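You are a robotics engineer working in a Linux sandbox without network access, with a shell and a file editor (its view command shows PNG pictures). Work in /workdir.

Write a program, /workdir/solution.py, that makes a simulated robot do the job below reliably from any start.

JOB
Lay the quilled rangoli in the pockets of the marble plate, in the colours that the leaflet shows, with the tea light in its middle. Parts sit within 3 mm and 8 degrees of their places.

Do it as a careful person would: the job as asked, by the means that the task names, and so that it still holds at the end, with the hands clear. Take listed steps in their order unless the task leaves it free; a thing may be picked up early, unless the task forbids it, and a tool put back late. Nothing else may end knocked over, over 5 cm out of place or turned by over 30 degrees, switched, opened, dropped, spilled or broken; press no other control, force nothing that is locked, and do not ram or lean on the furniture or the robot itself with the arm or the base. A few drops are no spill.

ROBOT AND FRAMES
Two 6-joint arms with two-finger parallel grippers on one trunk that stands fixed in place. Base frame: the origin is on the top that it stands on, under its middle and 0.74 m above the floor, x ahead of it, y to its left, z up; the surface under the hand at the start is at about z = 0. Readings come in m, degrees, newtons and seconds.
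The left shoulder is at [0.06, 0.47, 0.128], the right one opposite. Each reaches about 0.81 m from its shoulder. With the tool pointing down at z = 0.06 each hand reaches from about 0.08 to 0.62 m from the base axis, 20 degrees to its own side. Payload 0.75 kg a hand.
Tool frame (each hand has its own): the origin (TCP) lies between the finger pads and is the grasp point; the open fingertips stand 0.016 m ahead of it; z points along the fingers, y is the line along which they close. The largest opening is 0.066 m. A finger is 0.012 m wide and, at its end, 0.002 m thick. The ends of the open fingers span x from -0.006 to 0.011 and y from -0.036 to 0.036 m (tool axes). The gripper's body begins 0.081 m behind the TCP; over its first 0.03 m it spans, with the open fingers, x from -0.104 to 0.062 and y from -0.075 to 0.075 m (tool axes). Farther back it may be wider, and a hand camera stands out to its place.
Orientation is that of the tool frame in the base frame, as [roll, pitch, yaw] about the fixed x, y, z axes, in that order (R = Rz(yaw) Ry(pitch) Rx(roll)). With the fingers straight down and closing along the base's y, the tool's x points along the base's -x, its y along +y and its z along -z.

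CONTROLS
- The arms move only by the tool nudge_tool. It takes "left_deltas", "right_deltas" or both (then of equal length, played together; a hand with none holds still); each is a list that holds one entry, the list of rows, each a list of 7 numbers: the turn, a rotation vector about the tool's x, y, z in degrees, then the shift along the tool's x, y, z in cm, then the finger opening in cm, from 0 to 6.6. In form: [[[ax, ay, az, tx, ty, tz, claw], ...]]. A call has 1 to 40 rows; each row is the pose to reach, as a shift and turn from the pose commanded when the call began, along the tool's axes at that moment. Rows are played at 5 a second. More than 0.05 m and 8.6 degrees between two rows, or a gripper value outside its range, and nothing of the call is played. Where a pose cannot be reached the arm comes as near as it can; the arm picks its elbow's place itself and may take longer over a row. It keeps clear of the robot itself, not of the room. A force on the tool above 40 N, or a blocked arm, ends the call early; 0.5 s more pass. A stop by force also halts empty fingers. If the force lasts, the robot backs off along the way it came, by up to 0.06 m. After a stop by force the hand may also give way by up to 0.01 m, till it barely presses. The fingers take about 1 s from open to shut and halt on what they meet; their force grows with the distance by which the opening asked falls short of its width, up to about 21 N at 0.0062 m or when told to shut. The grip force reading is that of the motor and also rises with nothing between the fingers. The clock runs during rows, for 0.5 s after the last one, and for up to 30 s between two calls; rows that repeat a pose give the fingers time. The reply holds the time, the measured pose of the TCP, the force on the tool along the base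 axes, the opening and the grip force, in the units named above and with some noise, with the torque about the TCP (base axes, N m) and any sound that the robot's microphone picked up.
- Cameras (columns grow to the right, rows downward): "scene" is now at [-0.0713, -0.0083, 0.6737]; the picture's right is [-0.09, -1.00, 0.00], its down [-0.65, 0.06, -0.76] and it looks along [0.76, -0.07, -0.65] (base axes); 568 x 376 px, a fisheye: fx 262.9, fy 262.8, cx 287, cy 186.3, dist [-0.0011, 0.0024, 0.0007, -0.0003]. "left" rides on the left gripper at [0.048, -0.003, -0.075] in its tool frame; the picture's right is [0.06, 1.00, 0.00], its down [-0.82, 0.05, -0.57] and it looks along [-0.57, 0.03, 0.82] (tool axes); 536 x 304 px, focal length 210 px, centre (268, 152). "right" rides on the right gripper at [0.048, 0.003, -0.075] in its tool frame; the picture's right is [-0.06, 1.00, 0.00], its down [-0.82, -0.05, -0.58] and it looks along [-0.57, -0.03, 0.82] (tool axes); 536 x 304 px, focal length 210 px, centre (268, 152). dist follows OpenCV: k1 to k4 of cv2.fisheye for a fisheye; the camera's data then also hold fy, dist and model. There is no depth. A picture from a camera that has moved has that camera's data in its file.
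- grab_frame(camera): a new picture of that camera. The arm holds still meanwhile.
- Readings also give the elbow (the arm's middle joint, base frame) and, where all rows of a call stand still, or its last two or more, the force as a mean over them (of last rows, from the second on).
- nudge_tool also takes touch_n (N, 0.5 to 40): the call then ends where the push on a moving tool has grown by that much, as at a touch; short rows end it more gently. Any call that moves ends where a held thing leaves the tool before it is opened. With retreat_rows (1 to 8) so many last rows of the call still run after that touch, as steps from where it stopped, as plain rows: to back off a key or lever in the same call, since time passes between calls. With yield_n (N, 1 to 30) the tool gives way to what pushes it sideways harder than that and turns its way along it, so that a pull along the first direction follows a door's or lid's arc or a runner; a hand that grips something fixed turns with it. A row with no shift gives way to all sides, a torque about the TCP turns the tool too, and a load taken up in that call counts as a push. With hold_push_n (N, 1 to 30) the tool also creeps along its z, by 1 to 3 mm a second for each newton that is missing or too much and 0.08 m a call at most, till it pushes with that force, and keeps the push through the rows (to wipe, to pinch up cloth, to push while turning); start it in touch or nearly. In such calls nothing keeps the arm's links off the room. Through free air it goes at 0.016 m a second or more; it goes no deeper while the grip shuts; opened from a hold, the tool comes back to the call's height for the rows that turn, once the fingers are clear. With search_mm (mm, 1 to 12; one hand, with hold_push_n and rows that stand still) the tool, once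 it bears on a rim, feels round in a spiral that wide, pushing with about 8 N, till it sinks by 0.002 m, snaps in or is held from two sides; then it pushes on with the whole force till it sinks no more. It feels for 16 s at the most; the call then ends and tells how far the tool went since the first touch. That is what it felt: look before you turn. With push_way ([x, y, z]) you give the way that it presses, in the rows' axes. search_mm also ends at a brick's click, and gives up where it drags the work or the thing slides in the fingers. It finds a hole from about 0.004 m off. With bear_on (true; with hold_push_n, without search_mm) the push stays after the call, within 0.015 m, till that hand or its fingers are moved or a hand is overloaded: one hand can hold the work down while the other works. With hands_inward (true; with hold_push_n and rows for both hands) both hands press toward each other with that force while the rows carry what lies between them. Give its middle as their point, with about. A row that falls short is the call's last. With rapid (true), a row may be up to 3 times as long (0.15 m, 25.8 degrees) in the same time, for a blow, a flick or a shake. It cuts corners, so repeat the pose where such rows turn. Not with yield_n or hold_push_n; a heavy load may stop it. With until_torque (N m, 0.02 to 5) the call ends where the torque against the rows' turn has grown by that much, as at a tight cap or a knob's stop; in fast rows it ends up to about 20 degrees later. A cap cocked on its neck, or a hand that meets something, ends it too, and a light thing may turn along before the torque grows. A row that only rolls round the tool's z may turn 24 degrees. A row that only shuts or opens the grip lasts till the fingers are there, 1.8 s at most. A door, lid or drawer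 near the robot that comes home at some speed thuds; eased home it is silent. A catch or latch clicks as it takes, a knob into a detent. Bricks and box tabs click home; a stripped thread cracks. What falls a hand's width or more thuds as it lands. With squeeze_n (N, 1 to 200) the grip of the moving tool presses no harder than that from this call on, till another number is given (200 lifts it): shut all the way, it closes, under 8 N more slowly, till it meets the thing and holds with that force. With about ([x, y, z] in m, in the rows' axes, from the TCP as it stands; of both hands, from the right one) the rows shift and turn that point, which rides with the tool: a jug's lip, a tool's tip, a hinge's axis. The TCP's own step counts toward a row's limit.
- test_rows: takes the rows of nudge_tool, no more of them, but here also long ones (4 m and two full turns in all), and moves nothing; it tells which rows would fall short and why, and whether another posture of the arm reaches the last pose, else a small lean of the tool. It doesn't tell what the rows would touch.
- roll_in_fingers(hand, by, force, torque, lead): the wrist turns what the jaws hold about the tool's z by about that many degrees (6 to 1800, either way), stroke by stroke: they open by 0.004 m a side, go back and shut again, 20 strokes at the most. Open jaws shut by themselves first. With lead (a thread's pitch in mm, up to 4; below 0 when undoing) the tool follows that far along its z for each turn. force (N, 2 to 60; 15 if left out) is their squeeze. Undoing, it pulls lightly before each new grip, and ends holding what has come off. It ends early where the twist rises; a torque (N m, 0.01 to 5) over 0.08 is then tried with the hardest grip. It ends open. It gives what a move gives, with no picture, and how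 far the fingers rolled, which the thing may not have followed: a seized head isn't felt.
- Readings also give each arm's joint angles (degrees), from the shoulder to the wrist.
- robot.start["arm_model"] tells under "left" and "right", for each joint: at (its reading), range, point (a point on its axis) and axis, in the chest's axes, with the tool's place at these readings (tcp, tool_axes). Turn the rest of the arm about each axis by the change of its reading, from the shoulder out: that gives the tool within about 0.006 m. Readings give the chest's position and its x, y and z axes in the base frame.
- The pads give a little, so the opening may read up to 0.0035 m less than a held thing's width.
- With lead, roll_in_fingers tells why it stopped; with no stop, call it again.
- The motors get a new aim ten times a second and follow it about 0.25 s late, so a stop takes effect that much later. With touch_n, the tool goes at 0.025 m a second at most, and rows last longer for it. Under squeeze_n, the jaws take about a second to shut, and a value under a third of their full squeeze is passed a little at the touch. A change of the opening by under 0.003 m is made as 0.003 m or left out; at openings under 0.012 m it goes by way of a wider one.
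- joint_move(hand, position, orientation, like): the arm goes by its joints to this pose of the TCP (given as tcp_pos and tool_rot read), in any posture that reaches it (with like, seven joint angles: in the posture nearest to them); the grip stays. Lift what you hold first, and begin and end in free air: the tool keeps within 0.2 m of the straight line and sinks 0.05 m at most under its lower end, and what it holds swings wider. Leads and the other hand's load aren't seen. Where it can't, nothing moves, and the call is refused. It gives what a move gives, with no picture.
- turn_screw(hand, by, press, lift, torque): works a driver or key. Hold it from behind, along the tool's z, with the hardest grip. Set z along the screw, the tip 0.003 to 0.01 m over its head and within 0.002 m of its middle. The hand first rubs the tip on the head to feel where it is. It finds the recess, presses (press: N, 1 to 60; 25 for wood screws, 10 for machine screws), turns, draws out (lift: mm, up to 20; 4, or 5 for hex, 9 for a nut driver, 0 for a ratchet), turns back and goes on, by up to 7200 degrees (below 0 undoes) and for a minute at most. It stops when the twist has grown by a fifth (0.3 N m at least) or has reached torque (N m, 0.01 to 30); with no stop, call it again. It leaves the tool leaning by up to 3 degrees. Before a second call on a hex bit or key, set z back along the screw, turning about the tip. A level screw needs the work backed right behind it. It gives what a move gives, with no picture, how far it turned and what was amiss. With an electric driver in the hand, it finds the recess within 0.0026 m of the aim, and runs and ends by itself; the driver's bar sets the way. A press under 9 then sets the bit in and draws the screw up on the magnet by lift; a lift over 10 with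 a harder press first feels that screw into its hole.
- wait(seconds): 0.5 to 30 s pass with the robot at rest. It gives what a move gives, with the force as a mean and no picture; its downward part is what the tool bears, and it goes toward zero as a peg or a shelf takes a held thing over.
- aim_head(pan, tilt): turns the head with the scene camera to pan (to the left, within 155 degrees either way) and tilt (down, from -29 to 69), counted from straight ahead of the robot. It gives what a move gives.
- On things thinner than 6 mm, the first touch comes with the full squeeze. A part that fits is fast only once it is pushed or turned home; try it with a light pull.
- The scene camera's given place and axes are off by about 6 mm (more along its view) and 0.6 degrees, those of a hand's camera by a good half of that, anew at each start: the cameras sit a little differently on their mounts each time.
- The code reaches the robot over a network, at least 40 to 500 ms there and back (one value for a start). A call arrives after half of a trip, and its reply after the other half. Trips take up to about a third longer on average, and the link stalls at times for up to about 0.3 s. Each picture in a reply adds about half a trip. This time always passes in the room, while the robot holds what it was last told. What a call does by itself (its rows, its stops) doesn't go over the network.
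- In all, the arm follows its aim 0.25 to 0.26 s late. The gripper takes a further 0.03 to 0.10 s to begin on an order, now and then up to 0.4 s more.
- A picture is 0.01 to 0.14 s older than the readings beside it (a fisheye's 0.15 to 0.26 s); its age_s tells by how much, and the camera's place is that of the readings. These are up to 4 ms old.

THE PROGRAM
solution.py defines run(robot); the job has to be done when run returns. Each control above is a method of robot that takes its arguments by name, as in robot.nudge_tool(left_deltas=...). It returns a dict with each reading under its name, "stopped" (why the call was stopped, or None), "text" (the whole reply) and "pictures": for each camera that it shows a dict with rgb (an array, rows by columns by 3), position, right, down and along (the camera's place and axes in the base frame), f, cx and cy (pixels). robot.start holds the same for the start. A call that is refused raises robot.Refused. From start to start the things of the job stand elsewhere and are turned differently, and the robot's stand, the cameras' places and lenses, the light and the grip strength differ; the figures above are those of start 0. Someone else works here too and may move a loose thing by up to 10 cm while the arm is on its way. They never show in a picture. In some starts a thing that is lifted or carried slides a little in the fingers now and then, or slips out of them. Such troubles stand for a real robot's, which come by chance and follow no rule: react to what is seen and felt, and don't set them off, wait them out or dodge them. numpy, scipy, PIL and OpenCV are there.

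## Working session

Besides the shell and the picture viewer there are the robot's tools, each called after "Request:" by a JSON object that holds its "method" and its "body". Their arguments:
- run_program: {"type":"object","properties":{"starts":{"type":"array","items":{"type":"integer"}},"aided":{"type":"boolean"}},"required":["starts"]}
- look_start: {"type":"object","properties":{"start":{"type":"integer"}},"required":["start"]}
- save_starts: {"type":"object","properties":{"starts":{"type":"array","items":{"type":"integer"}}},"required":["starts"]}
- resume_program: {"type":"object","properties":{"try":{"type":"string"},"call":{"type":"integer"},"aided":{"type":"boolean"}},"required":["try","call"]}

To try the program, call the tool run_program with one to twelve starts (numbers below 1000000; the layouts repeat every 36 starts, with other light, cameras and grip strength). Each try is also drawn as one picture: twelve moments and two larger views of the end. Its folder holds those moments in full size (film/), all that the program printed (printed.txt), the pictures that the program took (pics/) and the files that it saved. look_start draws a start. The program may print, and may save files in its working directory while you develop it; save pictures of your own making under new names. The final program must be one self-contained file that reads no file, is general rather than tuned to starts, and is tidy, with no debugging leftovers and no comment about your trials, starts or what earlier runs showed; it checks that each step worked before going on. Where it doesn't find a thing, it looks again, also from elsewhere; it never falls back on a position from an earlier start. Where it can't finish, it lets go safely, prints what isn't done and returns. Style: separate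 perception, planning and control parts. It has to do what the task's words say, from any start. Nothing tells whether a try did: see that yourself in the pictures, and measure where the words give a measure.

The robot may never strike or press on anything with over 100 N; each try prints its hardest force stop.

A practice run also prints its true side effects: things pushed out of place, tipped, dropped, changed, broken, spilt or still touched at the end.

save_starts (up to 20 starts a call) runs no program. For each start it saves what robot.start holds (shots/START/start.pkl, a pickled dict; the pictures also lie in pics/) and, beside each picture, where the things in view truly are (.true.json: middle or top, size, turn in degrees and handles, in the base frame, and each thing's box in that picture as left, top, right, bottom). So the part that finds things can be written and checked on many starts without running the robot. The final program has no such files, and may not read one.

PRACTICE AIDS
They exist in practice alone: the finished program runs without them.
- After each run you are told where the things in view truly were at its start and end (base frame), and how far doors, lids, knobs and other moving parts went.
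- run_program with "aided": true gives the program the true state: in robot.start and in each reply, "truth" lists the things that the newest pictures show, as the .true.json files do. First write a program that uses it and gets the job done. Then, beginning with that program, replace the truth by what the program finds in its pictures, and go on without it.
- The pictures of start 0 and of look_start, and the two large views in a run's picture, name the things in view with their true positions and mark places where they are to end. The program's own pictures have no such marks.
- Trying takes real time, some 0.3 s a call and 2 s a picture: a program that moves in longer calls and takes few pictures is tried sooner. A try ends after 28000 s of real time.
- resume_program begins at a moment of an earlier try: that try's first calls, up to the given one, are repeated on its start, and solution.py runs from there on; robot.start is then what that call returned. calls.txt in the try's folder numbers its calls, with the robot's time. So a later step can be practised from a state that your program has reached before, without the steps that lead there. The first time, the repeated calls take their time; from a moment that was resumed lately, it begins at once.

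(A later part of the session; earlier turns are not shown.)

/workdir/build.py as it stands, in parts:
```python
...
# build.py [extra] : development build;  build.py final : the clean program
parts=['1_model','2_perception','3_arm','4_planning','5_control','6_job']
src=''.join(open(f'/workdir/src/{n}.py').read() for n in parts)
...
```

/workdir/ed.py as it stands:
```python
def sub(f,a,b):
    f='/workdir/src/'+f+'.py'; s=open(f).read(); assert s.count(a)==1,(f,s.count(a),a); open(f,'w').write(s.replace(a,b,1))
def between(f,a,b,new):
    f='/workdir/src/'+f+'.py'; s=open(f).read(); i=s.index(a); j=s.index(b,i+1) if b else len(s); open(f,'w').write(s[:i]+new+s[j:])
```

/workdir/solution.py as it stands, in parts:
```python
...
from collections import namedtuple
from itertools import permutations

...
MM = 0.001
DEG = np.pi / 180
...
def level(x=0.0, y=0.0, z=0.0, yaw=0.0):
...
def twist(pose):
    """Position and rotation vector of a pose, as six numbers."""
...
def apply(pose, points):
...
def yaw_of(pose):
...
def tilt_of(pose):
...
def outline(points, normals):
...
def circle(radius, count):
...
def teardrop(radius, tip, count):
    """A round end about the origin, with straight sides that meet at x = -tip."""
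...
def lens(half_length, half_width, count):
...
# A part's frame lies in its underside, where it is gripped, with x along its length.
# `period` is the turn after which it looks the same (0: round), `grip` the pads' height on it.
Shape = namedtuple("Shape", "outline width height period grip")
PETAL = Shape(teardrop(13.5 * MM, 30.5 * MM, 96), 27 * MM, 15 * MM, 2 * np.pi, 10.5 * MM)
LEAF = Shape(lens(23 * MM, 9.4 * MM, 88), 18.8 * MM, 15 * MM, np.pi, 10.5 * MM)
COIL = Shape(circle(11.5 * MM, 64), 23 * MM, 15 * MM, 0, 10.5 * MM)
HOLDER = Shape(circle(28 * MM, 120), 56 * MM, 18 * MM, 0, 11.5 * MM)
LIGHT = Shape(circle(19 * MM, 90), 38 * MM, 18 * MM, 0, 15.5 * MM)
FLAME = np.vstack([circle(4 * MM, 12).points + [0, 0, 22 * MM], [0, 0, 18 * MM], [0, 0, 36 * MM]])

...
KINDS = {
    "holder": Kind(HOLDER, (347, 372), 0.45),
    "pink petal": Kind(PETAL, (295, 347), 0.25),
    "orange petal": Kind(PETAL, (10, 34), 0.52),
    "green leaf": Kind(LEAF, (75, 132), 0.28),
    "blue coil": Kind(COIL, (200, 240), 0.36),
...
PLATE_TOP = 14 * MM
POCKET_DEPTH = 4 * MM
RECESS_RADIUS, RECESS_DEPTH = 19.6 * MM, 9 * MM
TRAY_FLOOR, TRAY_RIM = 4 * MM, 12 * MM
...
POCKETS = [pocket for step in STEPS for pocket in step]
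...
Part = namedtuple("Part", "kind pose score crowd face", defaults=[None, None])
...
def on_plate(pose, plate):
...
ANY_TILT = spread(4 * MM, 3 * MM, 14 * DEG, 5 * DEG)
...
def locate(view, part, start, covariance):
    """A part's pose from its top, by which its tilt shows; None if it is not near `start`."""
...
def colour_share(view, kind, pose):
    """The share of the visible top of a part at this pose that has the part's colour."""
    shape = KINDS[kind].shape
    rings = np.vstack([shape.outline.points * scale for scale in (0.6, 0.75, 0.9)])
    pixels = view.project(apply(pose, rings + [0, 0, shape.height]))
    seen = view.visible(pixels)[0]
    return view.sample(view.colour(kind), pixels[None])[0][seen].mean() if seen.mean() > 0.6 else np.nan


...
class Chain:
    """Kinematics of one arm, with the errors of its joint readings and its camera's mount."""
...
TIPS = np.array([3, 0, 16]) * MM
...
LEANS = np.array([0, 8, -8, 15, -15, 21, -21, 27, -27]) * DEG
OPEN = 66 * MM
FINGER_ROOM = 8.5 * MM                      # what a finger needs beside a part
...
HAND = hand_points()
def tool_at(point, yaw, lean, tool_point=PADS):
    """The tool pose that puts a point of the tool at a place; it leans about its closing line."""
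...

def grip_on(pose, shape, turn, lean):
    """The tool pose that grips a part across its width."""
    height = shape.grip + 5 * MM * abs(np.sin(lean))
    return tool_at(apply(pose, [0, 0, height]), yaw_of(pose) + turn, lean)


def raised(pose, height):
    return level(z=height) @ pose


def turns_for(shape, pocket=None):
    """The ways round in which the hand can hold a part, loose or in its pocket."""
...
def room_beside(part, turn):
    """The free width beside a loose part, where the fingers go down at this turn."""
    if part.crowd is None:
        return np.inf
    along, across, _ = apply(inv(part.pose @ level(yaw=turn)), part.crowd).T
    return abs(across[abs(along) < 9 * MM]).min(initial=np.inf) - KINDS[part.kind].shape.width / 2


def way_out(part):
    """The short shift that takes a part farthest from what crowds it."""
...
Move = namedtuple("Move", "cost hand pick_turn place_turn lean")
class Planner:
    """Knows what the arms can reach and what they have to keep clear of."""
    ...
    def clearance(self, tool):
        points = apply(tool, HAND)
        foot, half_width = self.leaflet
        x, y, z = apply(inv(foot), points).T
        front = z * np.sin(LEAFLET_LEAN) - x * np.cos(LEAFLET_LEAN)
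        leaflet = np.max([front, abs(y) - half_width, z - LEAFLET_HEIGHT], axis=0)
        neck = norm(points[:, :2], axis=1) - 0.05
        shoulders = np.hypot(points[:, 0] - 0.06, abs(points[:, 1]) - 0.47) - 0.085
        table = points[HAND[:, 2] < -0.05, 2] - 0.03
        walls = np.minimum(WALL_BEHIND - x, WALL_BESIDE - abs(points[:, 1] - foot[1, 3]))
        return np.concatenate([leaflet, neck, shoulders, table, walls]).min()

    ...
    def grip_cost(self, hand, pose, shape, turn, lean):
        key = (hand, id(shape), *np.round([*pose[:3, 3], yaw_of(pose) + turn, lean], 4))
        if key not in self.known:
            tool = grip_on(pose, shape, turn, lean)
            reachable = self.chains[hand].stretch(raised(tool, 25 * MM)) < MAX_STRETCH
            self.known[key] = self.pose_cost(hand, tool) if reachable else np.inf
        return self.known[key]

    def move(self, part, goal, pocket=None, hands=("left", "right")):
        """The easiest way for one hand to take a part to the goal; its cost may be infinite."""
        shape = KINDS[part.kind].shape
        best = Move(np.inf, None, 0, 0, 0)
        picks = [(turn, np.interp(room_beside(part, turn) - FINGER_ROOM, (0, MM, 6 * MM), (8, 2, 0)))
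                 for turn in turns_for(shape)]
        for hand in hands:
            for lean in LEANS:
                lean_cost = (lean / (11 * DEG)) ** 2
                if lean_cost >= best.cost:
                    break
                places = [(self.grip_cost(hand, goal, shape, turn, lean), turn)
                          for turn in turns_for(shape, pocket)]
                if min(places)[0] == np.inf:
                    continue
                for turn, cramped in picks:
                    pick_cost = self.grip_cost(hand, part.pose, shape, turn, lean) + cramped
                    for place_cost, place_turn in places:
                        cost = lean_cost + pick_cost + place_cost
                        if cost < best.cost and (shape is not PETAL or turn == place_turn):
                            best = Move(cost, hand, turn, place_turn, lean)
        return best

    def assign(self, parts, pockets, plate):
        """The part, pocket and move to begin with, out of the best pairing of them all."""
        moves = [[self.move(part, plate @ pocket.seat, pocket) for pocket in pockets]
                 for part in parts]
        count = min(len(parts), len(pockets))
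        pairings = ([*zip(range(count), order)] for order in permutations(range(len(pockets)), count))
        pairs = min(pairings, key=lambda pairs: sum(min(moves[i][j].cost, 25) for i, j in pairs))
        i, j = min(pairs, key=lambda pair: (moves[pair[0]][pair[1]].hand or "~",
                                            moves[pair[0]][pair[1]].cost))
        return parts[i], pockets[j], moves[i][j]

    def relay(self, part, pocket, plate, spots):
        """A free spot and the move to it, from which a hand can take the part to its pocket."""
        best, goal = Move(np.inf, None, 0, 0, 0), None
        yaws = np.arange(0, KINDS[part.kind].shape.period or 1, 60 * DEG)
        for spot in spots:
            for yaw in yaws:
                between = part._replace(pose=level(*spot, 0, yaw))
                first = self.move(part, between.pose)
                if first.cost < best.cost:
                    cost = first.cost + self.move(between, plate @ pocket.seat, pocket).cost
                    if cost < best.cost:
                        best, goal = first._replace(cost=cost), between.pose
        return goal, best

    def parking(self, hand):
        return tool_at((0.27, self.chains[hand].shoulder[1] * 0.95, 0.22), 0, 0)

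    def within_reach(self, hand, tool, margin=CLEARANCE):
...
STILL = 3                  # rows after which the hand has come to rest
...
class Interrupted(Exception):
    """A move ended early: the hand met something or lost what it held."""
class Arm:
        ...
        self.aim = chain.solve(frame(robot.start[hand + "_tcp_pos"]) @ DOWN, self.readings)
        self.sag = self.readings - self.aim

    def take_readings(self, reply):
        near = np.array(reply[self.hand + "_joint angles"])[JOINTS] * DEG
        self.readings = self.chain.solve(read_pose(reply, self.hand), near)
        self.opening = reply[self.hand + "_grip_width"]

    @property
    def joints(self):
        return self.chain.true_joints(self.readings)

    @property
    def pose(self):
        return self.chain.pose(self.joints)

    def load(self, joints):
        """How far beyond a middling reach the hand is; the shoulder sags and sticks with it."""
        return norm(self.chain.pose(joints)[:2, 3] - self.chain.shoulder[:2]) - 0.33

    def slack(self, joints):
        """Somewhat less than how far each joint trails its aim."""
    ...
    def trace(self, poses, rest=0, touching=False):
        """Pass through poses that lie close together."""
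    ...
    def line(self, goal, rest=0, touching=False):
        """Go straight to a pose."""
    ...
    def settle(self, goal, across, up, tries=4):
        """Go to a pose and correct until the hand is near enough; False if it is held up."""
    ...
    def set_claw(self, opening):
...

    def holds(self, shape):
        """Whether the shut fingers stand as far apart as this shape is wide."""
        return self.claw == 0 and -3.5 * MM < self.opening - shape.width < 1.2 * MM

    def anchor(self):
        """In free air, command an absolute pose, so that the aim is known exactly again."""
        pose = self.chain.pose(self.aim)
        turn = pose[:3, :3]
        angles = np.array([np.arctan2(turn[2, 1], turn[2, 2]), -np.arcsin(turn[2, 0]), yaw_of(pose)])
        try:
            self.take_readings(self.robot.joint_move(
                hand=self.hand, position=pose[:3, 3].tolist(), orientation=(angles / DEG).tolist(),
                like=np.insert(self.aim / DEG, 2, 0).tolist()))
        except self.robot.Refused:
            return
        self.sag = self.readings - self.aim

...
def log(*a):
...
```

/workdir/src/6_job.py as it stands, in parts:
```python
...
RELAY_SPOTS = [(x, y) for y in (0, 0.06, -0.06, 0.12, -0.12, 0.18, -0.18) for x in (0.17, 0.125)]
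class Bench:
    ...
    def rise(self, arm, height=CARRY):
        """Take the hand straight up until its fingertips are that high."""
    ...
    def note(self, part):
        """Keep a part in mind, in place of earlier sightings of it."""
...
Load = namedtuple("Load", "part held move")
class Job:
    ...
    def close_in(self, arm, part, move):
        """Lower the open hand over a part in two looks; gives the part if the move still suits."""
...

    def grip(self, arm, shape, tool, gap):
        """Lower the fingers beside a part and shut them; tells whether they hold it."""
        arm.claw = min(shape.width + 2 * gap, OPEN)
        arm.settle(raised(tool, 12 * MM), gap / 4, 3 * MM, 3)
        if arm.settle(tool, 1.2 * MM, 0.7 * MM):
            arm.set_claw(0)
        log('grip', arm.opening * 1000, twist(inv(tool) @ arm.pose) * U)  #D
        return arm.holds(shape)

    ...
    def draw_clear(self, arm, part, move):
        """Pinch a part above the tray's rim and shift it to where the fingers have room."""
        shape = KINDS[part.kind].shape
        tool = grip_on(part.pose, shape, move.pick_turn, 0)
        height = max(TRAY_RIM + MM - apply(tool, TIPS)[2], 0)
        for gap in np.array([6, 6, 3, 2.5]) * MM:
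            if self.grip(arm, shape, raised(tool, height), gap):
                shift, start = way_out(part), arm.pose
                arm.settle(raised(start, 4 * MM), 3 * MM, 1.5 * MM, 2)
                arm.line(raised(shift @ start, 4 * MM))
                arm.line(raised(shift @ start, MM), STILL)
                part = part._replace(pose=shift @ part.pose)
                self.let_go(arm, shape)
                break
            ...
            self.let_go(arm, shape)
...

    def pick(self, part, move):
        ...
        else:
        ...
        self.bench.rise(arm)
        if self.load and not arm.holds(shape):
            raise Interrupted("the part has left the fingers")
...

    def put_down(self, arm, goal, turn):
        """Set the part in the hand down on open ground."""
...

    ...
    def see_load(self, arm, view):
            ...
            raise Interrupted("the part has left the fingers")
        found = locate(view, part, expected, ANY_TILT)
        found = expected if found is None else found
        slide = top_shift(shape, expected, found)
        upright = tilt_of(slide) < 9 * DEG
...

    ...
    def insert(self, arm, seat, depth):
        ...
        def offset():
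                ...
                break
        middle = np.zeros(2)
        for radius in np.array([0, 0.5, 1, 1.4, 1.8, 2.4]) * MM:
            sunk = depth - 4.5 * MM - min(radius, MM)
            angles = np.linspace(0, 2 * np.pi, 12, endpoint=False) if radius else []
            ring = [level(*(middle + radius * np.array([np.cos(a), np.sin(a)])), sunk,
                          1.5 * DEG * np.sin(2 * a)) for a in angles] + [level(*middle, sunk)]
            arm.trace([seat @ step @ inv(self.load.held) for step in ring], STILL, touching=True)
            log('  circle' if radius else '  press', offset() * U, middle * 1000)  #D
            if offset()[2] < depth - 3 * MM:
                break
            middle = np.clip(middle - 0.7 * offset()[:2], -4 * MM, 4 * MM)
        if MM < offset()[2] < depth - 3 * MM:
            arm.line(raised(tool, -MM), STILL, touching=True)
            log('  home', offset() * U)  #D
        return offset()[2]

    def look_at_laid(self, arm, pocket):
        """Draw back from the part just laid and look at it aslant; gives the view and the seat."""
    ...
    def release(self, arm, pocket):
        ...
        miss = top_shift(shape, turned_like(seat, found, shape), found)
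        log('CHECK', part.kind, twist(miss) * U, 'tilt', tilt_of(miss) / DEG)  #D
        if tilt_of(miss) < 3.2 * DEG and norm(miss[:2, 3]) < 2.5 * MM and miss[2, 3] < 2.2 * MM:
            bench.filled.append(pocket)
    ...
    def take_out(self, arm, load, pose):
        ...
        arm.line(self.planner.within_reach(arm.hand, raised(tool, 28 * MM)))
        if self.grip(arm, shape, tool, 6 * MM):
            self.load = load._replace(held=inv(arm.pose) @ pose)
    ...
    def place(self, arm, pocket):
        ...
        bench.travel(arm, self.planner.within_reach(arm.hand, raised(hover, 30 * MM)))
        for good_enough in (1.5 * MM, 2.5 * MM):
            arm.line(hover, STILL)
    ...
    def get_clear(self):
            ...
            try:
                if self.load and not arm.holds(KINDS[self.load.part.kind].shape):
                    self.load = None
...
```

```bash
cd /workdir; cat > e5.py <<'EOF'
from ed import *
sub('1_model','POCKET_DEPTH = 4 * MM','POCKET_DEPTH = 5 * MM')
sub('1_model','19.6 * MM, 9 * MM','19.6 * MM, 8 * MM')
sub('1_model','''# `period` is the turn after which it looks the same (0: round), `grip` the pads' height on it.
Shape = namedtuple("Shape", "outline width height period grip")
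PETAL = Shape(teardrop(13.5 * MM, 30.5 * MM, 96), 27 * MM, 15 * MM, 2 * np.pi, 10.5 * MM)
LEAF = Shape(lens(23 * MM, 9.4 * MM, 88), 18.8 * MM, 15 * MM, np.pi, 10.5 * MM)
COIL = Shape(circle(11.5 * MM, 64), 23 * MM, 15 * MM, 0, 10.5 * MM)
HOLDER = Shape(circle(28 * MM, 120), 56 * MM, 18 * MM, 0, 11.5 * MM)
LIGHT = Shape(circle(19 * MM, 90), 38 * MM, 18 * MM, 0, 15.5 * MM)
''','''# `period` is the turn after which it looks the same (0: round), `grip` the pads' height on it.
Shape = namedtuple("Shape", "outline height period grip")
PETAL = Shape(teardrop(13.5 * MM, 30.5 * MM, 96), 15 * MM, 2 * np.pi, 10.5 * MM)
LEAF = Shape(lens(23 * MM, 9.4 * MM, 88), 15 * MM, np.pi, 10.5 * MM)
COIL = Shape(circle(11.5 * MM, 64), 15 * MM, 0, 10.5 * MM)
HOLDER = Shape(circle(28 * MM, 120), 17 * MM, 0, 11.5 * MM)
LIGHT = Shape(circle(19 * MM, 90), 18 * MM, 0, 13.5 * MM)
''')
sub('2_perception','''    rings = np.vstack([shape.outline.points * scale for scale in (0.6, 0.75, 0.9)])
''','''    scales = (0.82, 0.92) if shape is HOLDER else (0.6, 0.75, 0.9)
    rings = np.vstack([shape.outline.points * scale for scale in scales])
''')
# planning
between('4_planning','def grip_on(','def raised(','''def span(shape, turn):
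    """The middle and the width of a shape between fingers that are turned so on it."""
    closing = np.array([-np.sin(turn), np.cos(turn), 0])
    extent = shape.outline.points @ closing
    return closing * (extent.max() + extent.min()) / 2, np.ptp(extent)


def grip_on(pose, shape, turn, lean):
    """The tool pose that grips a part; at a turn of 0 the fingers close across its width."""
    point = span(shape, turn)[0] + [0, 0, shape.grip + 5 * MM * abs(np.sin(lean))]
    return tool_at(apply(pose, point), yaw_of(pose) + turn, lean)


''')
sub('4_planning','''    along, across, _ = apply(inv(part.pose @ level(yaw=turn)), part.crowd).T
    return abs(across[abs(along) < 9 * MM]).min(initial=np.inf) - KINDS[part.kind].shape.width / 2
''','''    middle, width = span(KINDS[part.kind].shape, turn)
    along, across, _ = apply(inv(part.pose @ level(*middle, turn)), part.crowd).T
    return abs(across[abs(along) < 9 * MM]).min(initial=np.inf) - width / 2
''')
sub('4_planning','''        shoulders = np.hypot(points[:, 0] - 0.06, abs(points[:, 1]) - 0.47) - 0.085
''','''        wide = apply(tool, HAND * [1, 1.55, 1])          # as wide as the robot itself takes it
        shoulders = np.hypot(wide[:, 0] - 0.06, abs(wide[:, 1]) - 0.47) - 0.06
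''')
sub('4_planning',"*np.round([*pose[:3, 3], yaw_of(pose) + turn, lean], 4))","*np.round([*pose[:3, 3], yaw_of(pose), turn, lean], 4))")
between('4_planning','    def move(self','    def assign(','''    def move(self, part, goal, pocket=None, lengthwise=False):
        """The easiest way for one hand to take a part to the goal; its cost may be infinite."""
        shape, quarter = KINDS[part.kind].shape, lengthwise * np.pi / 2
        best = Move(np.inf, None, 0, 0, 0)
        picks = [(turn, np.interp(room_beside(part, turn) - FINGER_ROOM, (0, MM, 6 * MM), (8, 2, 0)))
                 for turn in turns_for(shape) + quarter]
        for hand in self.chains:
            for lean in LEANS:
                lean_cost = (lean / (11 * DEG)) ** 2
                if lean_cost >= best.cost:
                    break
                places = [(self.grip_cost(hand, goal, shape, turn, lean), turn)
                          for turn in turns_for(shape, pocket) + quarter]
                if min(places)[0] == np.inf:
                    continue
                for turn, cramped in picks:
                    pick_cost = self.grip_cost(hand, part.pose, shape, turn, lean) + cramped
                    for place_cost, place_turn in places:
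                        cost = lean_cost + pick_cost + place_cost
                        if cost < best.cost and (shape is not PETAL or turn == place_turn):
                            best = Move(cost, hand, turn, place_turn, lean)
        return best

''')
between('4_planning','    def relay(self','    def parking(','''    def relay(self, part, pocket, plate, spots):
        """A free spot and the move to it, from which a hand can take the part to its pocket."""
        best, goal = Move(np.inf, None, 0, 0, 0), None
        yaws = np.arange(0, KINDS[part.kind].shape.period or 1, 60 * DEG)
        for lengthwise in (False, True):
            for spot, yaw in product(spots, yaws):
                between = Part(part.kind, level(*spot, 0, yaw), part.score)
                first = self.move(part, between.pose, lengthwise=lengthwise)
                if first.cost < best.cost:
                    cost = first.cost + self.move(between, plate @ pocket.seat, pocket).cost
                    if cost < best.cost:
                        best, goal = first._replace(cost=cost), between.pose
            if best.hand:
                break
        return goal, best

''')
sub('1_model','import permutations','import permutations, product')
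# control
between('5_control','    def holds(self','    def anchor(','''    @property
    def holding(self):
        """Whether the fingers are shut on something."""
        return self.claw == 0 and self.opening > 8 * MM

''')
# job
between('6_job','    def grip(self','    def put_down(','''    def grip(self, arm, tool, width, gap):
        """Lower the fingers beside a part and shut them; tells whether they hold it squarely."""
        arm.claw = min(width + 2 * gap, OPEN)
        arm.settle(raised(tool, 12 * MM), gap / 4, 3 * MM, 3)
        if arm.settle(tool, 1.2 * MM, 0.7 * MM):
            arm.set_claw(0)
        log('grip', arm.opening * 1000, twist(inv(tool) @ arm.pose) * U)  #D
        return arm.holding and -3.5 * MM < arm.opening - width < 1.5 * MM

    def let_go(self, arm):
        if arm.claw == 0:
            arm.set_claw(arm.opening + 13 * MM)
        self.load = None
        arm.line(raised(arm.pose, 16 * MM))

    def draw_clear(self, arm, part, move):
        """Pinch a part above the tray's rim and shift it to where the fingers have room."""
        shape = KINDS[part.kind].shape
        tool, (_, width) = grip_on(part.pose, shape, move.pick_turn, 0), span(shape, move.pick_turn)
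        height = max(TRAY_RIM + MM - apply(tool, TIPS)[2], 0)
        for gap in np.array([6, 6, 3, 2.5]) * MM:
            if self.grip(arm, raised(tool, height), width, gap):
                shift, start = way_out(part), arm.pose
                arm.settle(raised(start, 4 * MM), 3 * MM, 1.5 * MM, 2)
                arm.line(raised(shift @ start, 4 * MM))
                arm.line(raised(shift @ start, MM), STILL)
                part = part._replace(pose=shift @ part.pose)
                self.let_go(arm)
                break
            height += 0.8 * MM * np.sign(arm.opening - width)
            self.let_go(arm)
        self.bench.note(part._replace(crowd=None))

    def pick(self, part, move):
        """Grip a loose part and lift it; tells whether it is in the hand."""
        arm, shape = self.bench.arms[move.hand], KINDS[part.kind].shape
        part = self.close_in(arm, part, move)
        if part is None:
            return False
        room = room_beside(part, move.pick_turn)
        tool = grip_on(part.pose, shape, move.pick_turn, move.lean)
        gap = np.clip(room - 5.5 * MM, 3 * MM, 7 * MM)
        if room < FINGER_ROOM and not on_plate(part.pose, self.bench.plate):
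            self.draw_clear(arm, part, move)
        elif self.grip(arm, tool, span(shape, move.pick_turn)[1], gap):
            held = inv(arm.pose) @ part.pose
            held[1, 3] -= apply(held, span(shape, move.pick_turn)[0])[1]      # the fingers centre it
            self.load = Load(part, held, move)
        else:
            self.let_go(arm)
            self.bench.note(part._replace(crowd=None))
        self.bench.rise(arm)
        if self.load and not arm.holding:
            raise Interrupted("the part has left the fingers")
        return self.load is not None

''')
s=open('src/6_job.py').read()
s=s.replace('self.let_go(arm, shape)','self.let_go(arm)').replace('not arm.holds(shape)','not arm.holding').replace('not arm.holds(KINDS[self.load.part.kind].shape)','not arm.holding')
s=s.replace('self.grip(arm, shape, tool, 6 * MM)','self.grip(arm, tool, span(shape, load.move.pick_turn)[1], 6 * MM)')
open('src/6_job.py','w').write(s)
between('6_job','''        middle = np.zeros(2)''','    def look_at_laid(','''        middle = np.zeros(2)
        for radius in np.array([0, 0.5, 1, 1.4, 1.8, 2.4]) * MM:
            sunk = max(min(offset()[2], depth) - 5.5 * MM, -0.5 * MM) - min(radius, MM)
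            angles = np.linspace(0, 2 * np.pi, 12, endpoint=False) if radius else []
            ring = [level(*(middle + radius * np.array([np.cos(a), np.sin(a)])), sunk,
                          1.5 * DEG * np.sin(2 * a)) for a in angles] + [level(*middle, sunk)]
            arm.trace([seat @ step @ inv(self.load.held) for step in ring], STILL, touching=True)
            log('  circle' if radius else '  press', offset() * U, middle * 1000)  #D
            if offset()[2] < 1.2 * MM:
                break
            middle = np.clip(middle - 0.7 * offset()[:2], -4 * MM, 4 * MM)
        return offset()[2]

''')
sub('6_job','for good_enough in (1.5 * MM, 2.5 * MM):','for good_enough in (2.5 * MM, 3.5 * MM):')
sub('6_job','''        found = locate(view, part, expected, ANY_TILT)
        found = expected if found is None else found
''','''        found = None if shape is LIGHT else locate(view, part, expected, ANY_TILT)
        found = expected if found is None else found        # white on white does not show
''')
sub('6_job',"""        log('CHECK', part.kind, twist(miss) * U, 'tilt', tilt_of(miss) / DEG)  #D
""","""        log('CHECK', part.kind, twist(miss) * U, 'dip', (level(yaw=-yaw_of(arm.pose)) @ found)[:2, 2] / DEG, 'tilt', tilt_of(miss) / DEG)  #D
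""")
EOF
python3 e5.py; python3 build.py exp3; grep -n "\.width\|holds(" solution.py; python3 t40.py | tail -1; cat > t41.py <<'EOF'
import pickle,time
exec(open('solution.py').read())
start=pickle.load(open('shots/0/start.pkl','rb'))
ch={h:Chain(start,h) for h in('left','right')}; P=Planner(ch)
plate=level(.284,.061,.014,0)
for kind,pose in (('green leaf',level(.178,.518,0,82*DEG)),('green leaf',level(.223,.505,0,92*DEG)),('pink petal',level(.215,.439,0,-79*DEG)@level(.0085)),('green leaf',level(.219,.475,0,150*DEG)),('green leaf',level(.17,.47,0,90*DEG)),('blue coil',level(.17,.47))):
    t=time.time(); part=Part(kind,pose,1); pk=[p for p in POCKETS if p.kind==kind][0]
    print(P.move(part,plate@pk.seat,pk).cost,P.relay(part,pk,plate,RELAY_SPOTS[:6])[1],round(time.time()-t,1))
EOF
python3 t41.py
```

```text
[(np.float64(0.12727953488287108), 'shots/33', 'leaf', [0.178, 0.518, 0.008], 82.0, np.float64(inf)), (np.float64(0.1612452881342153), 'shots/30', 'petal', [0.215, 0.439, 0.008], -79.0, np.float64(6.777595017895656)), (np.float64(0.16656194043057976), 'shots/1', 'leaf', [0.223, 0.505, 0.008], 92.0, np.float64(inf)), (np.float64(0.17305837001542115), 'shots/14', 'petal', [0.214, 0.386, 0.008], 77.0, np.float64(inf)), (np.float64(0.18023728803996134), 'shots/32', 'leaf', [0.224, -0.395, 0.012], -80.0, np.float64(6.966840534644093)), (np.float64(0.18023728803996134), 'shots/4', 'leaf', [0.224, -0.395, 0.012], -80.0, np.float64(6.966840534644093)), (np.float64(0.18094420545336218), 'shots/23', 'petal', [0.233, 0.521, 0.008], 103.0, np.float64(inf)), (np.float64(0.18411763338101317), 'shots/16', 'petal', [0.222, 0.558, 0.008], 121.0, np.float64(inf))]
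inf Move(cost=np.float64(5.862107100424783), hand='left', pick_turn=np.float64(4.71238898038469), place_turn=np.float64(4.71238898038469), lean=np.float64(0.3665191429188092)) 4.3
inf Move(cost=np.float64(1.0045582776515045), hand='left', pick_turn=np.float64(4.71238898038469), place_turn=np.float64(4.71238898038469), lean=np.float64(0.0)) 0.1
7.620581042978833 Move(cost=np.float64(7.07017432748043), hand='left', pick_turn=np.float64(0.0), place_turn=np.float64(0.0), lean=np.float64(0.3665191429188092)) 4.2
1.1219328597529135 Move(cost=np.float64(1.1874467246880438), hand='left', pick_turn=np.float64(3.141592653589793), place_turn=np.float64(3.141592653589793), lean=np.float64(0.13962634015954636)) 0.0
inf Move(cost=np.float64(6.615026949987838), hand='left', pick_turn=np.float64(4.71238898038469), place_turn=np.float64(4.71238898038469), lean=np.float64(0.3665191429188092)) 0.3
6.429246360583703 Move(cost=np.float64(6.350499042628416), hand='left', pick_turn=np.float64(0.0), place_turn=np.float64(5.235987755982989), lean=np.float64(0.3665191429188092)) 3.5
```

Request:
{"method": "run_program", "body": {"starts": [33,14,23,30,32,5], "aided": true}}

```text
start 33: the program ran to its end; ended at 1462 s after 744 calls; force stops 1, the hardest at 55 N; side effects: rg plate is still touched; rg coil is still touched; picture: runs/017_start33/film.png
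truly, at the start (base frame, m): marble rangoli plate middle [0.284, 0.061, 0.007], turned -91.0 degrees; large quilled petal middle [0.276, 0.403, 0.012], turned -173.0 degrees; large quilled leaf middle [0.178, 0.518, 0.008], turned 82.0 degrees; large quilled coil middle [0.328, 0.363, 0.012], turned 91.0 degrees; large quilled petal middle [0.224, 0.259, 0.012], turned -93.0 degrees; large quilled leaf middle [0.396, 0.335, 0.012], turned -93.0 degrees; large quilled coil middle [0.327, 0.507, 0.008], turned 150.0 degrees; large quilled petal middle [0.224, 0.335, 0.012], turned -76.0 degrees; large quilled leaf middle [0.396, 0.411, 0.012], turned 83.0 degrees; large quilled coil middle [0.284, 0.284, 0.012], turned -9.0 degrees; large quilled petal middle [0.287, -0.157, 0.012], turned 98.0 degrees; large quilled leaf middle [0.225, -0.23, 0.012], turned -84.0 degrees; large quilled coil middle [0.277, -0.309, 0.012], turned -94.0 degrees; large quilled petal middle [0.23, -0.154, 0.012], turned 91.0 degrees; large quilled leaf middle [0.282, -0.233, 0.012], turned -92.0 degrees; large quilled coil middle [0.22, -0.306, 0.012], turned -100.0 degrees
truly, at the end (base frame, m): marble rangoli plate middle [0.284, 0.061, 0.007], turned -91.0 degrees; large quilled petal middle [0.314, 0.11, 0.017], turned 59.0 degrees; large quilled coil middle [0.327, 0.507, 0.008], turned 150.0 degrees; large quilled petal middle [0.343, 0.06, 0.017], turned -1.0 degrees; large quilled leaf middle [0.206, 0.108, 0.017], turned 149.0 degrees; large quilled petal middle [0.225, 0.063, 0.017], turned 179.0 degrees; large quilled leaf middle [0.361, 0.014, 0.017], turned -31.0 degrees; large quilled coil middle [0.277, -0.309, 0.012], turned -94.0 degrees; large quilled petal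 middle [0.253, 0.011, 0.017], turned -122.0 degrees; large quilled leaf middle [0.204, 0.017, 0.017], turned 29.0 degrees; large quilled coil middle [0.453, -0.442, 0.008], turned -153.0 degrees; battery tea light middle [0.376, -0.294, 0.023], turned -82.0 degrees; baby t-shirt middle [0.266, -0.536, 0.031], its own corners (two of the hem, then the upper outer ends) [[0.217, -0.562, 0.002], [0.253, -0.551, 0.002], [0.346, -0.587, 0.004], [0.228, -0.443, 0.001]], the middle of its top edge [0.349, -0.489, 0.008], 24% lying open; black petal tray middle [0.311, -0.235, 0.006], turned -94.0 degrees; rangoli leaflet middle [0.567, 0.046, 0.133], turned -91.0 degrees
Cannot go on: the arm keeps being stopped
Cannot go on: the arm keeps being stopped
Not laid: green leaf, blue coil, blue coil, yellow coil, yellow coil, yellow coil, tea light
cpu 164 calls 744 views 165 MB 252

start 14: the program ran to its end; ended at 1766 s after 952 calls; force stops 0; side effects: none; picture: runs/017_start14/film.png
truly, at the start (base frame, m): marble rangoli plate middle [0.36, 0.102, 0.007], turned -91.0 degrees; large quilled petal middle [0.32, 0.555, 0.008], turned 172.0 degrees; large quilled leaf middle [0.303, 0.467, 0.012], turned 64.0 degrees; large quilled coil middle [0.345, 0.332, 0.012], turned 71.0 degrees; large quilled petal middle [0.274, 0.309, 0.012], turned -93.0 degrees; large quilled leaf middle [0.446, 0.385, 0.012], turned -93.0 degrees; large quilled coil middle [0.273, 0.402, 0.012], turned -44.0 degrees; large quilled petal middle [0.214, 0.386, 0.008], turned 77.0 degrees; large quilled leaf middle [0.446, 0.461, 0.012], turned 83.0 degrees; large quilled coil middle [0.21, 0.546, 0.008], turned -36.0 degrees; large quilled petal middle [0.331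, -0.119, 0.012], turned 101.0 degrees; large quilled leaf middle [0.274, -0.195, 0.012], turned -80.0 degrees; large quilled coil middle [0.331, -0.271, 0.012], turned -90.0 degrees; large quilled petal middle [0.274, -0.119, 0.012], turned 95.0 degrees; large quilled leaf middle [0.331, -0.195, 0.012], turned -88.0 degrees; large quilled coil middle [0.274, -0.271, 0.012], turned -96.0 degrees
truly, at the end (base frame, m): marble rangoli plate middle [0.36, 0.102, 0.007], turned -91.0 degrees; large quilled petal middle [0.332, 0.153, 0.017], turned 118.0 degrees; large quilled leaf middle [0.438, 0.145, 0.017], turned -150.0 degrees; large quilled coil middle [0.312, 0.19, 0.017], turned 64.0 degrees; large quilled petal middle [0.391, 0.152, 0.017], turned 59.0 degrees; large quilled leaf middle [0.363, 0.192, 0.017], turned -91.0 degrees; large quilled coil middle [0.412, 0.188, 0.017], turned -111.0 degrees; large quilled petal middle [0.418, 0.1, 0.017], turned -1.0 degrees; large quilled leaf middle [0.283, 0.149, 0.017], turned -31.0 degrees; large quilled coil middle [0.461, 0.099, 0.017], turned 113.0 degrees; large quilled petal middle [0.301, 0.103, 0.017], turned 178.0 degrees; large quilled leaf middle [0.358, 0.012, 0.017], turned -92.0 degrees; large quilled coil middle [0.408, 0.013, 0.017], turned -25.0 degrees; large quilled petal middle [0.329, 0.051, 0.017], turned -122.0 degrees; large quilled leaf middle [0.281, 0.059, 0.017], turned -152.0 degrees; large quilled coil middle [0.308, 0.015, 0.017], turned -71.0 degrees
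The rangoli is laid.
cpu 169 calls 952 views 158 MB 252

start 23: the program ran to its end; ended at 1142 s after 582 calls; force stops 0; side effects: none; picture: runs/017_start23/film.png
truly, at the start (base frame, m): marble rangoli plate middle [0.264, 0.044, 0.007], turned -172.0 degrees; large quilled petal middle [0.233, 0.521, 0.008], turned 103.0 degrees; large quilled leaf middle [0.257, 0.352, 0.012], turned 48.0 degrees; large quilled coil middle [0.345, 0.514, 0.008], turned -30.0 degrees; large quilled petal middle [0.224, 0.259, 0.012], turned -93.0 degrees; large quilled leaf middle [0.396, 0.335, 0.012], turned -93.0 degrees; large quilled coil middle [0.32, 0.326, 0.012], turned -72.0 degrees; large quilled petal middle [0.318, 0.373, 0.012], turned 21.0 degrees; large quilled leaf middle [0.396, 0.411, 0.012], turned 83.0 degrees; large quilled coil middle [0.281, 0.259, 0.012], turned -92.0 degrees; large quilled petal middle [0.281, -0.169, 0.012], turned 101.0 degrees; large quilled leaf middle [0.224, -0.245, 0.012], turned -80.0 degrees; large quilled coil middle [0.281, -0.321, 0.012], turned -90.0 degrees; large quilled petal middle [0.224, -0.169, 0.012], turned 95.0 degrees; large quilled leaf middle [0.281, -0.245, 0.012], turned -88.0 degrees; large quilled coil middle [0.224, -0.321, 0.012], turned -96.0 degrees
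truly, at the end (base frame, m): marble rangoli plate middle [0.265, 0.044, 0.007], turned -172.0 degrees; large quilled petal middle [0.21, 0.066, 0.017], turned 158.0 degrees; large quilled leaf middle [0.354, 0.057, 0.017], turned 9.0 degrees; large quilled coil middle [0.344, 0.106, 0.017], turned -145.0 degrees; large quilled petal middle [0.256, 0.103, 0.017], turned 98.0 degrees; large quilled leaf middle [0.299, 0.128, 0.017], turned -110.0 degrees; large quilled coil middle [0.25, 0.144, 0.017], turned -99.0 degrees; large quilled petal middle [0.311, 0.08, 0.017], turned 38.0 degrees; large quilled leaf middle [0.209, 0.115, 0.017], turned -52.0 degrees; large quilled coil middle [0.17, 0.081, 0.017], turned -108.0 degrees; large quilled petal middle [0.218, 0.009, 0.017], turned -142.0 degrees; large quilled leaf middle [0.32, -0.027, 0.017], turned -51.0 degrees; large quilled coil middle [0.185, -0.019, 0.017], turned -55.0 degrees; large quilled petal middle [0.273, -0.013, 0.017], turned -82.0 degrees; large quilled leaf middle [0.176, 0.032, 0.017], turned -172.0 degrees; large quilled coil middle [0.279, -0.056, 0.017], turned -52.0 degrees
The rangoli is laid.
cpu 117 calls 582 views 115 MB 195

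start 30: the program ran to its end; ended at 1026 s after 552 calls; force stops 0; side effects: none; picture: runs/017_start30/film.png
truly, at the start (base frame, m): marble rangoli plate middle [0.358, 0.038, 0.007], turned -87.0 degrees; large quilled petal middle [0.215, 0.439, 0.008], turned -79.0 degrees; large quilled leaf middle [0.311, 0.327, 0.012], turned 164.0 degrees; large quilled coil middle [0.401, 0.333, 0.012], turned -14.0 degrees; large quilled petal middle [0.288, 0.245, 0.012], turned -93.0 degrees; large quilled leaf middle [0.46, 0.321, 0.012], turned -93.0 degrees; large quilled coil middle [0.335, 0.486, 0.008], turned 20.0 degrees; large quilled petal middle [0.216, 0.317, 0.008], turned 86.0 degrees; large quilled leaf middle [0.46, 0.397, 0.012], turned 83.0 degrees; large quilled coil middle [0.341, 0.38, 0.012], turned 162.0 degrees; large quilled petal middle [0.331, -0.169, 0.012], turned 101.0 degrees; large quilled leaf middle [0.274, -0.245, 0.012], turned -80.0 degrees; large quilled coil middle [0.331, -0.321, 0.012], turned -90.0 degrees; large quilled petal middle [0.274, -0.169, 0.012], turned 95.0 degrees; large quilled leaf middle [0.331, -0.245, 0.012], turned -88.0 degrees; large quilled coil middle [0.274, -0.321, 0.012], turned -96.0 degrees
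truly, at the end (base frame, m): marble rangoli plate middle [0.358, 0.038, 0.007], turned -87.0 degrees; large quilled petal middle [0.327, 0.088, 0.017], turned 123.0 degrees; large quilled leaf middle [0.438, -0.004, 0.017], turned 153.0 degrees; large quilled coil middle [0.459, 0.043, 0.017], turned -6.0 degrees; large quilled petal middle [0.386, 0.09, 0.017], turned 63.0 degrees; large quilled leaf middle [0.354, 0.129, 0.017], turned -87.0 degrees; large quilled coil middle [0.404, 0.128, 0.017], turned -71.0 degrees; large quilled petal middle [0.416, 0.042, 0.017], turned 3.0 degrees; large quilled leaf middle [0.279, 0.08, 0.017], turned 153.0 degrees; large quilled coil middle [0.303, 0.124, 0.017], turned 134.0 degrees; large quilled petal middle [0.389, -0.012, 0.017], turned -57.0 degrees; large quilled leaf middle [0.434, 0.088, 0.017], turned 33.0 degrees; large quilled coil middle [0.258, 0.033, 0.017], turned -93.0 degrees; large quilled petal middle [0.332, -0.014, 0.017], turned -118.0 degrees; large quilled leaf middle [0.282, -0.01, 0.017], turned -148.0 degrees; large quilled coil middle [0.311, -0.052, 0.017], turned -64.0 degrees
The rangoli is laid.
cpu 111 calls 552 views 111 MB 187

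start 32: the program ran to its end; ended at 1554 s after 777 calls; force stops 0; side effects: none; picture: runs/017_start32/film.png
truly, at the start (base frame, m): marble rangoli plate middle [0.286, -0.11, 0.007], turned -89.0 degrees; large quilled petal middle [0.32, 0.225, 0.012], turned -124.0 degrees; large quilled leaf middle [0.313, 0.356, 0.008], turned 4.0 degrees; large quilled coil middle [0.257, 0.343, 0.008], turned -170.0 degrees; large quilled petal middle [0.24, 0.105, 0.012], turned -93.0 degrees; large quilled leaf middle [0.412, 0.182, 0.012], turned -92.0 degrees; large quilled coil middle [0.296, 0.283, 0.012], turned -32.0 degrees; large quilled petal middle [0.307, 0.13, 0.012], turned -29.0 degrees; large quilled leaf middle [0.412, 0.258, 0.012], turned 83.0 degrees; large quilled coil middle [0.182, 0.317, 0.008], turned -47.0 degrees; large quilled petal middle [0.281, -0.319, 0.012], turned 101.0 degrees; large quilled leaf middle [0.224, -0.395, 0.012], turned -80.0 degrees; large quilled coil middle [0.281, -0.471, 0.012], turned -90.0 degrees; large quilled petal middle [0.224, -0.319, 0.012], turned 95.0 degrees; large quilled leaf middle [0.281, -0.395, 0.012], turned -88.0 degrees; large quilled coil middle [0.224, -0.471, 0.012], turned -96.0 degrees
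truly, at the end (base frame, m): marble rangoli plate middle [0.286, -0.11, 0.007], turned -89.0 degrees; large quilled petal middle [0.256, -0.06, 0.017], turned 121.0 degrees; large quilled leaf middle [0.208, -0.065, 0.017], turned -29.0 degrees; large quilled coil middle [0.235, -0.023, 0.017], turned 159.0 degrees; large quilled petal middle [0.227, -0.11, 0.017], turned -179.0 degrees; large quilled leaf middle [0.285, -0.019, 0.017], turned -89.0 degrees; large quilled coil middle [0.336, -0.021, 0.017], turned -95.0 degrees; large quilled petal middle [0.257, -0.161, 0.017], turned -119.0 degrees; large quilled leaf middle [0.364, -0.154, 0.017], turned -30.0 degrees; large quilled coil middle [0.388, -0.109, 0.017], turned -110.0 degrees; large quilled petal middle [0.317, -0.16, 0.017], turned -59.0 degrees; large quilled leaf middle [0.288, -0.199, 0.017], turned -88.0 degrees; large quilled coil middle [0.186, -0.11, 0.017], turned -63.0 degrees; large quilled petal middle [0.344, -0.11, 0.017], turned 1.0 degrees; large quilled leaf middle [0.364, -0.064, 0.017], turned -150.0 degrees; large quilled coil middle [0.238, -0.198, 0.017], turned -38.0 degrees
The rangoli is laid.
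cpu 136 calls 777 views 140 MB 228

start 5: the program ran to its end; ended at 1162 s after 546 calls; force stops 0; side effects: none; picture: runs/017_start5/film.png
truly, at the start (base frame, m): marble rangoli plate middle [0.333, -0.054, 0.007], turned -171.0 degrees; large quilled petal middle [0.3, 0.231, 0.012], turned 58.0 degrees; large quilled leaf middle [0.377, 0.236, 0.012], turned -95.0 degrees; large quilled coil middle [0.389, 0.159, 0.012], turned 84.0 degrees; large quilled petal middle [0.274, 0.159, 0.012], turned -93.0 degrees; large quilled leaf middle [0.446, 0.235, 0.012], turned -93.0 degrees; large quilled coil middle [0.238, 0.415, 0.008], turned 163.0 degrees; large quilled petal middle [0.35, 0.328, 0.012], turned -20.0 degrees; large quilled leaf middle [0.446, 0.311, 0.012], turned 83.0 degrees; large quilled coil middle [0.331, 0.159, 0.012], turned -92.0 degrees; large quilled petal middle [0.331, -0.269, 0.012], turned 101.0 degrees; large quilled leaf middle [0.274, -0.345, 0.012], turned -80.0 degrees; large quilled coil middle [0.331, -0.421, 0.012], turned -90.0 degrees; large quilled petal middle [0.274, -0.269, 0.012], turned 95.0 degrees; large quilled leaf middle [0.331, -0.345, 0.012], turned -88.0 degrees; large quilled coil middle [0.274, -0.421, 0.012], turned -96.0 degrees
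truly, at the end (base frame, m): marble rangoli plate middle [0.333, -0.054, 0.007], turned -170.0 degrees; large quilled petal middle [0.278, -0.033, 0.017], turned 160.0 degrees; large quilled leaf middle [0.365, 0.031, 0.017], turned -110.0 degrees; large quilled coil middle [0.238, -0.018, 0.017], turned 69.0 degrees; large quilled petal middle [0.324, 0.004, 0.017], turned 100.0 degrees; large quilled leaf middle [0.275, 0.016, 0.017], turned -52.0 degrees; large quilled coil middle [0.316, 0.045, 0.017], turned 136.0 degrees; large quilled petal middle [0.343, -0.112, 0.017], turned -80.0 degrees; large quilled leaf middle [0.245, -0.069, 0.017], turned 11.0 degrees; large quilled coil middle [0.411, 0.011, 0.017], turned -147.0 degrees; large quilled petal middle [0.288, -0.09, 0.017], turned -141.0 degrees; large quilled leaf middle [0.301, -0.138, 0.017], turned -109.0 degrees; large quilled coil middle [0.255, -0.118, 0.017], turned -26.0 degrees; large quilled petal middle [0.378, -0.016, 0.017], turned 39.0 degrees; large quilled leaf middle [0.39, -0.124, 0.017], turned -50.0 degrees; large quilled coil middle [0.35, -0.153, 0.017], turned -23.0 degrees
The rangoli is laid.
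cpu 109 calls 546 views 109 MB 189
```

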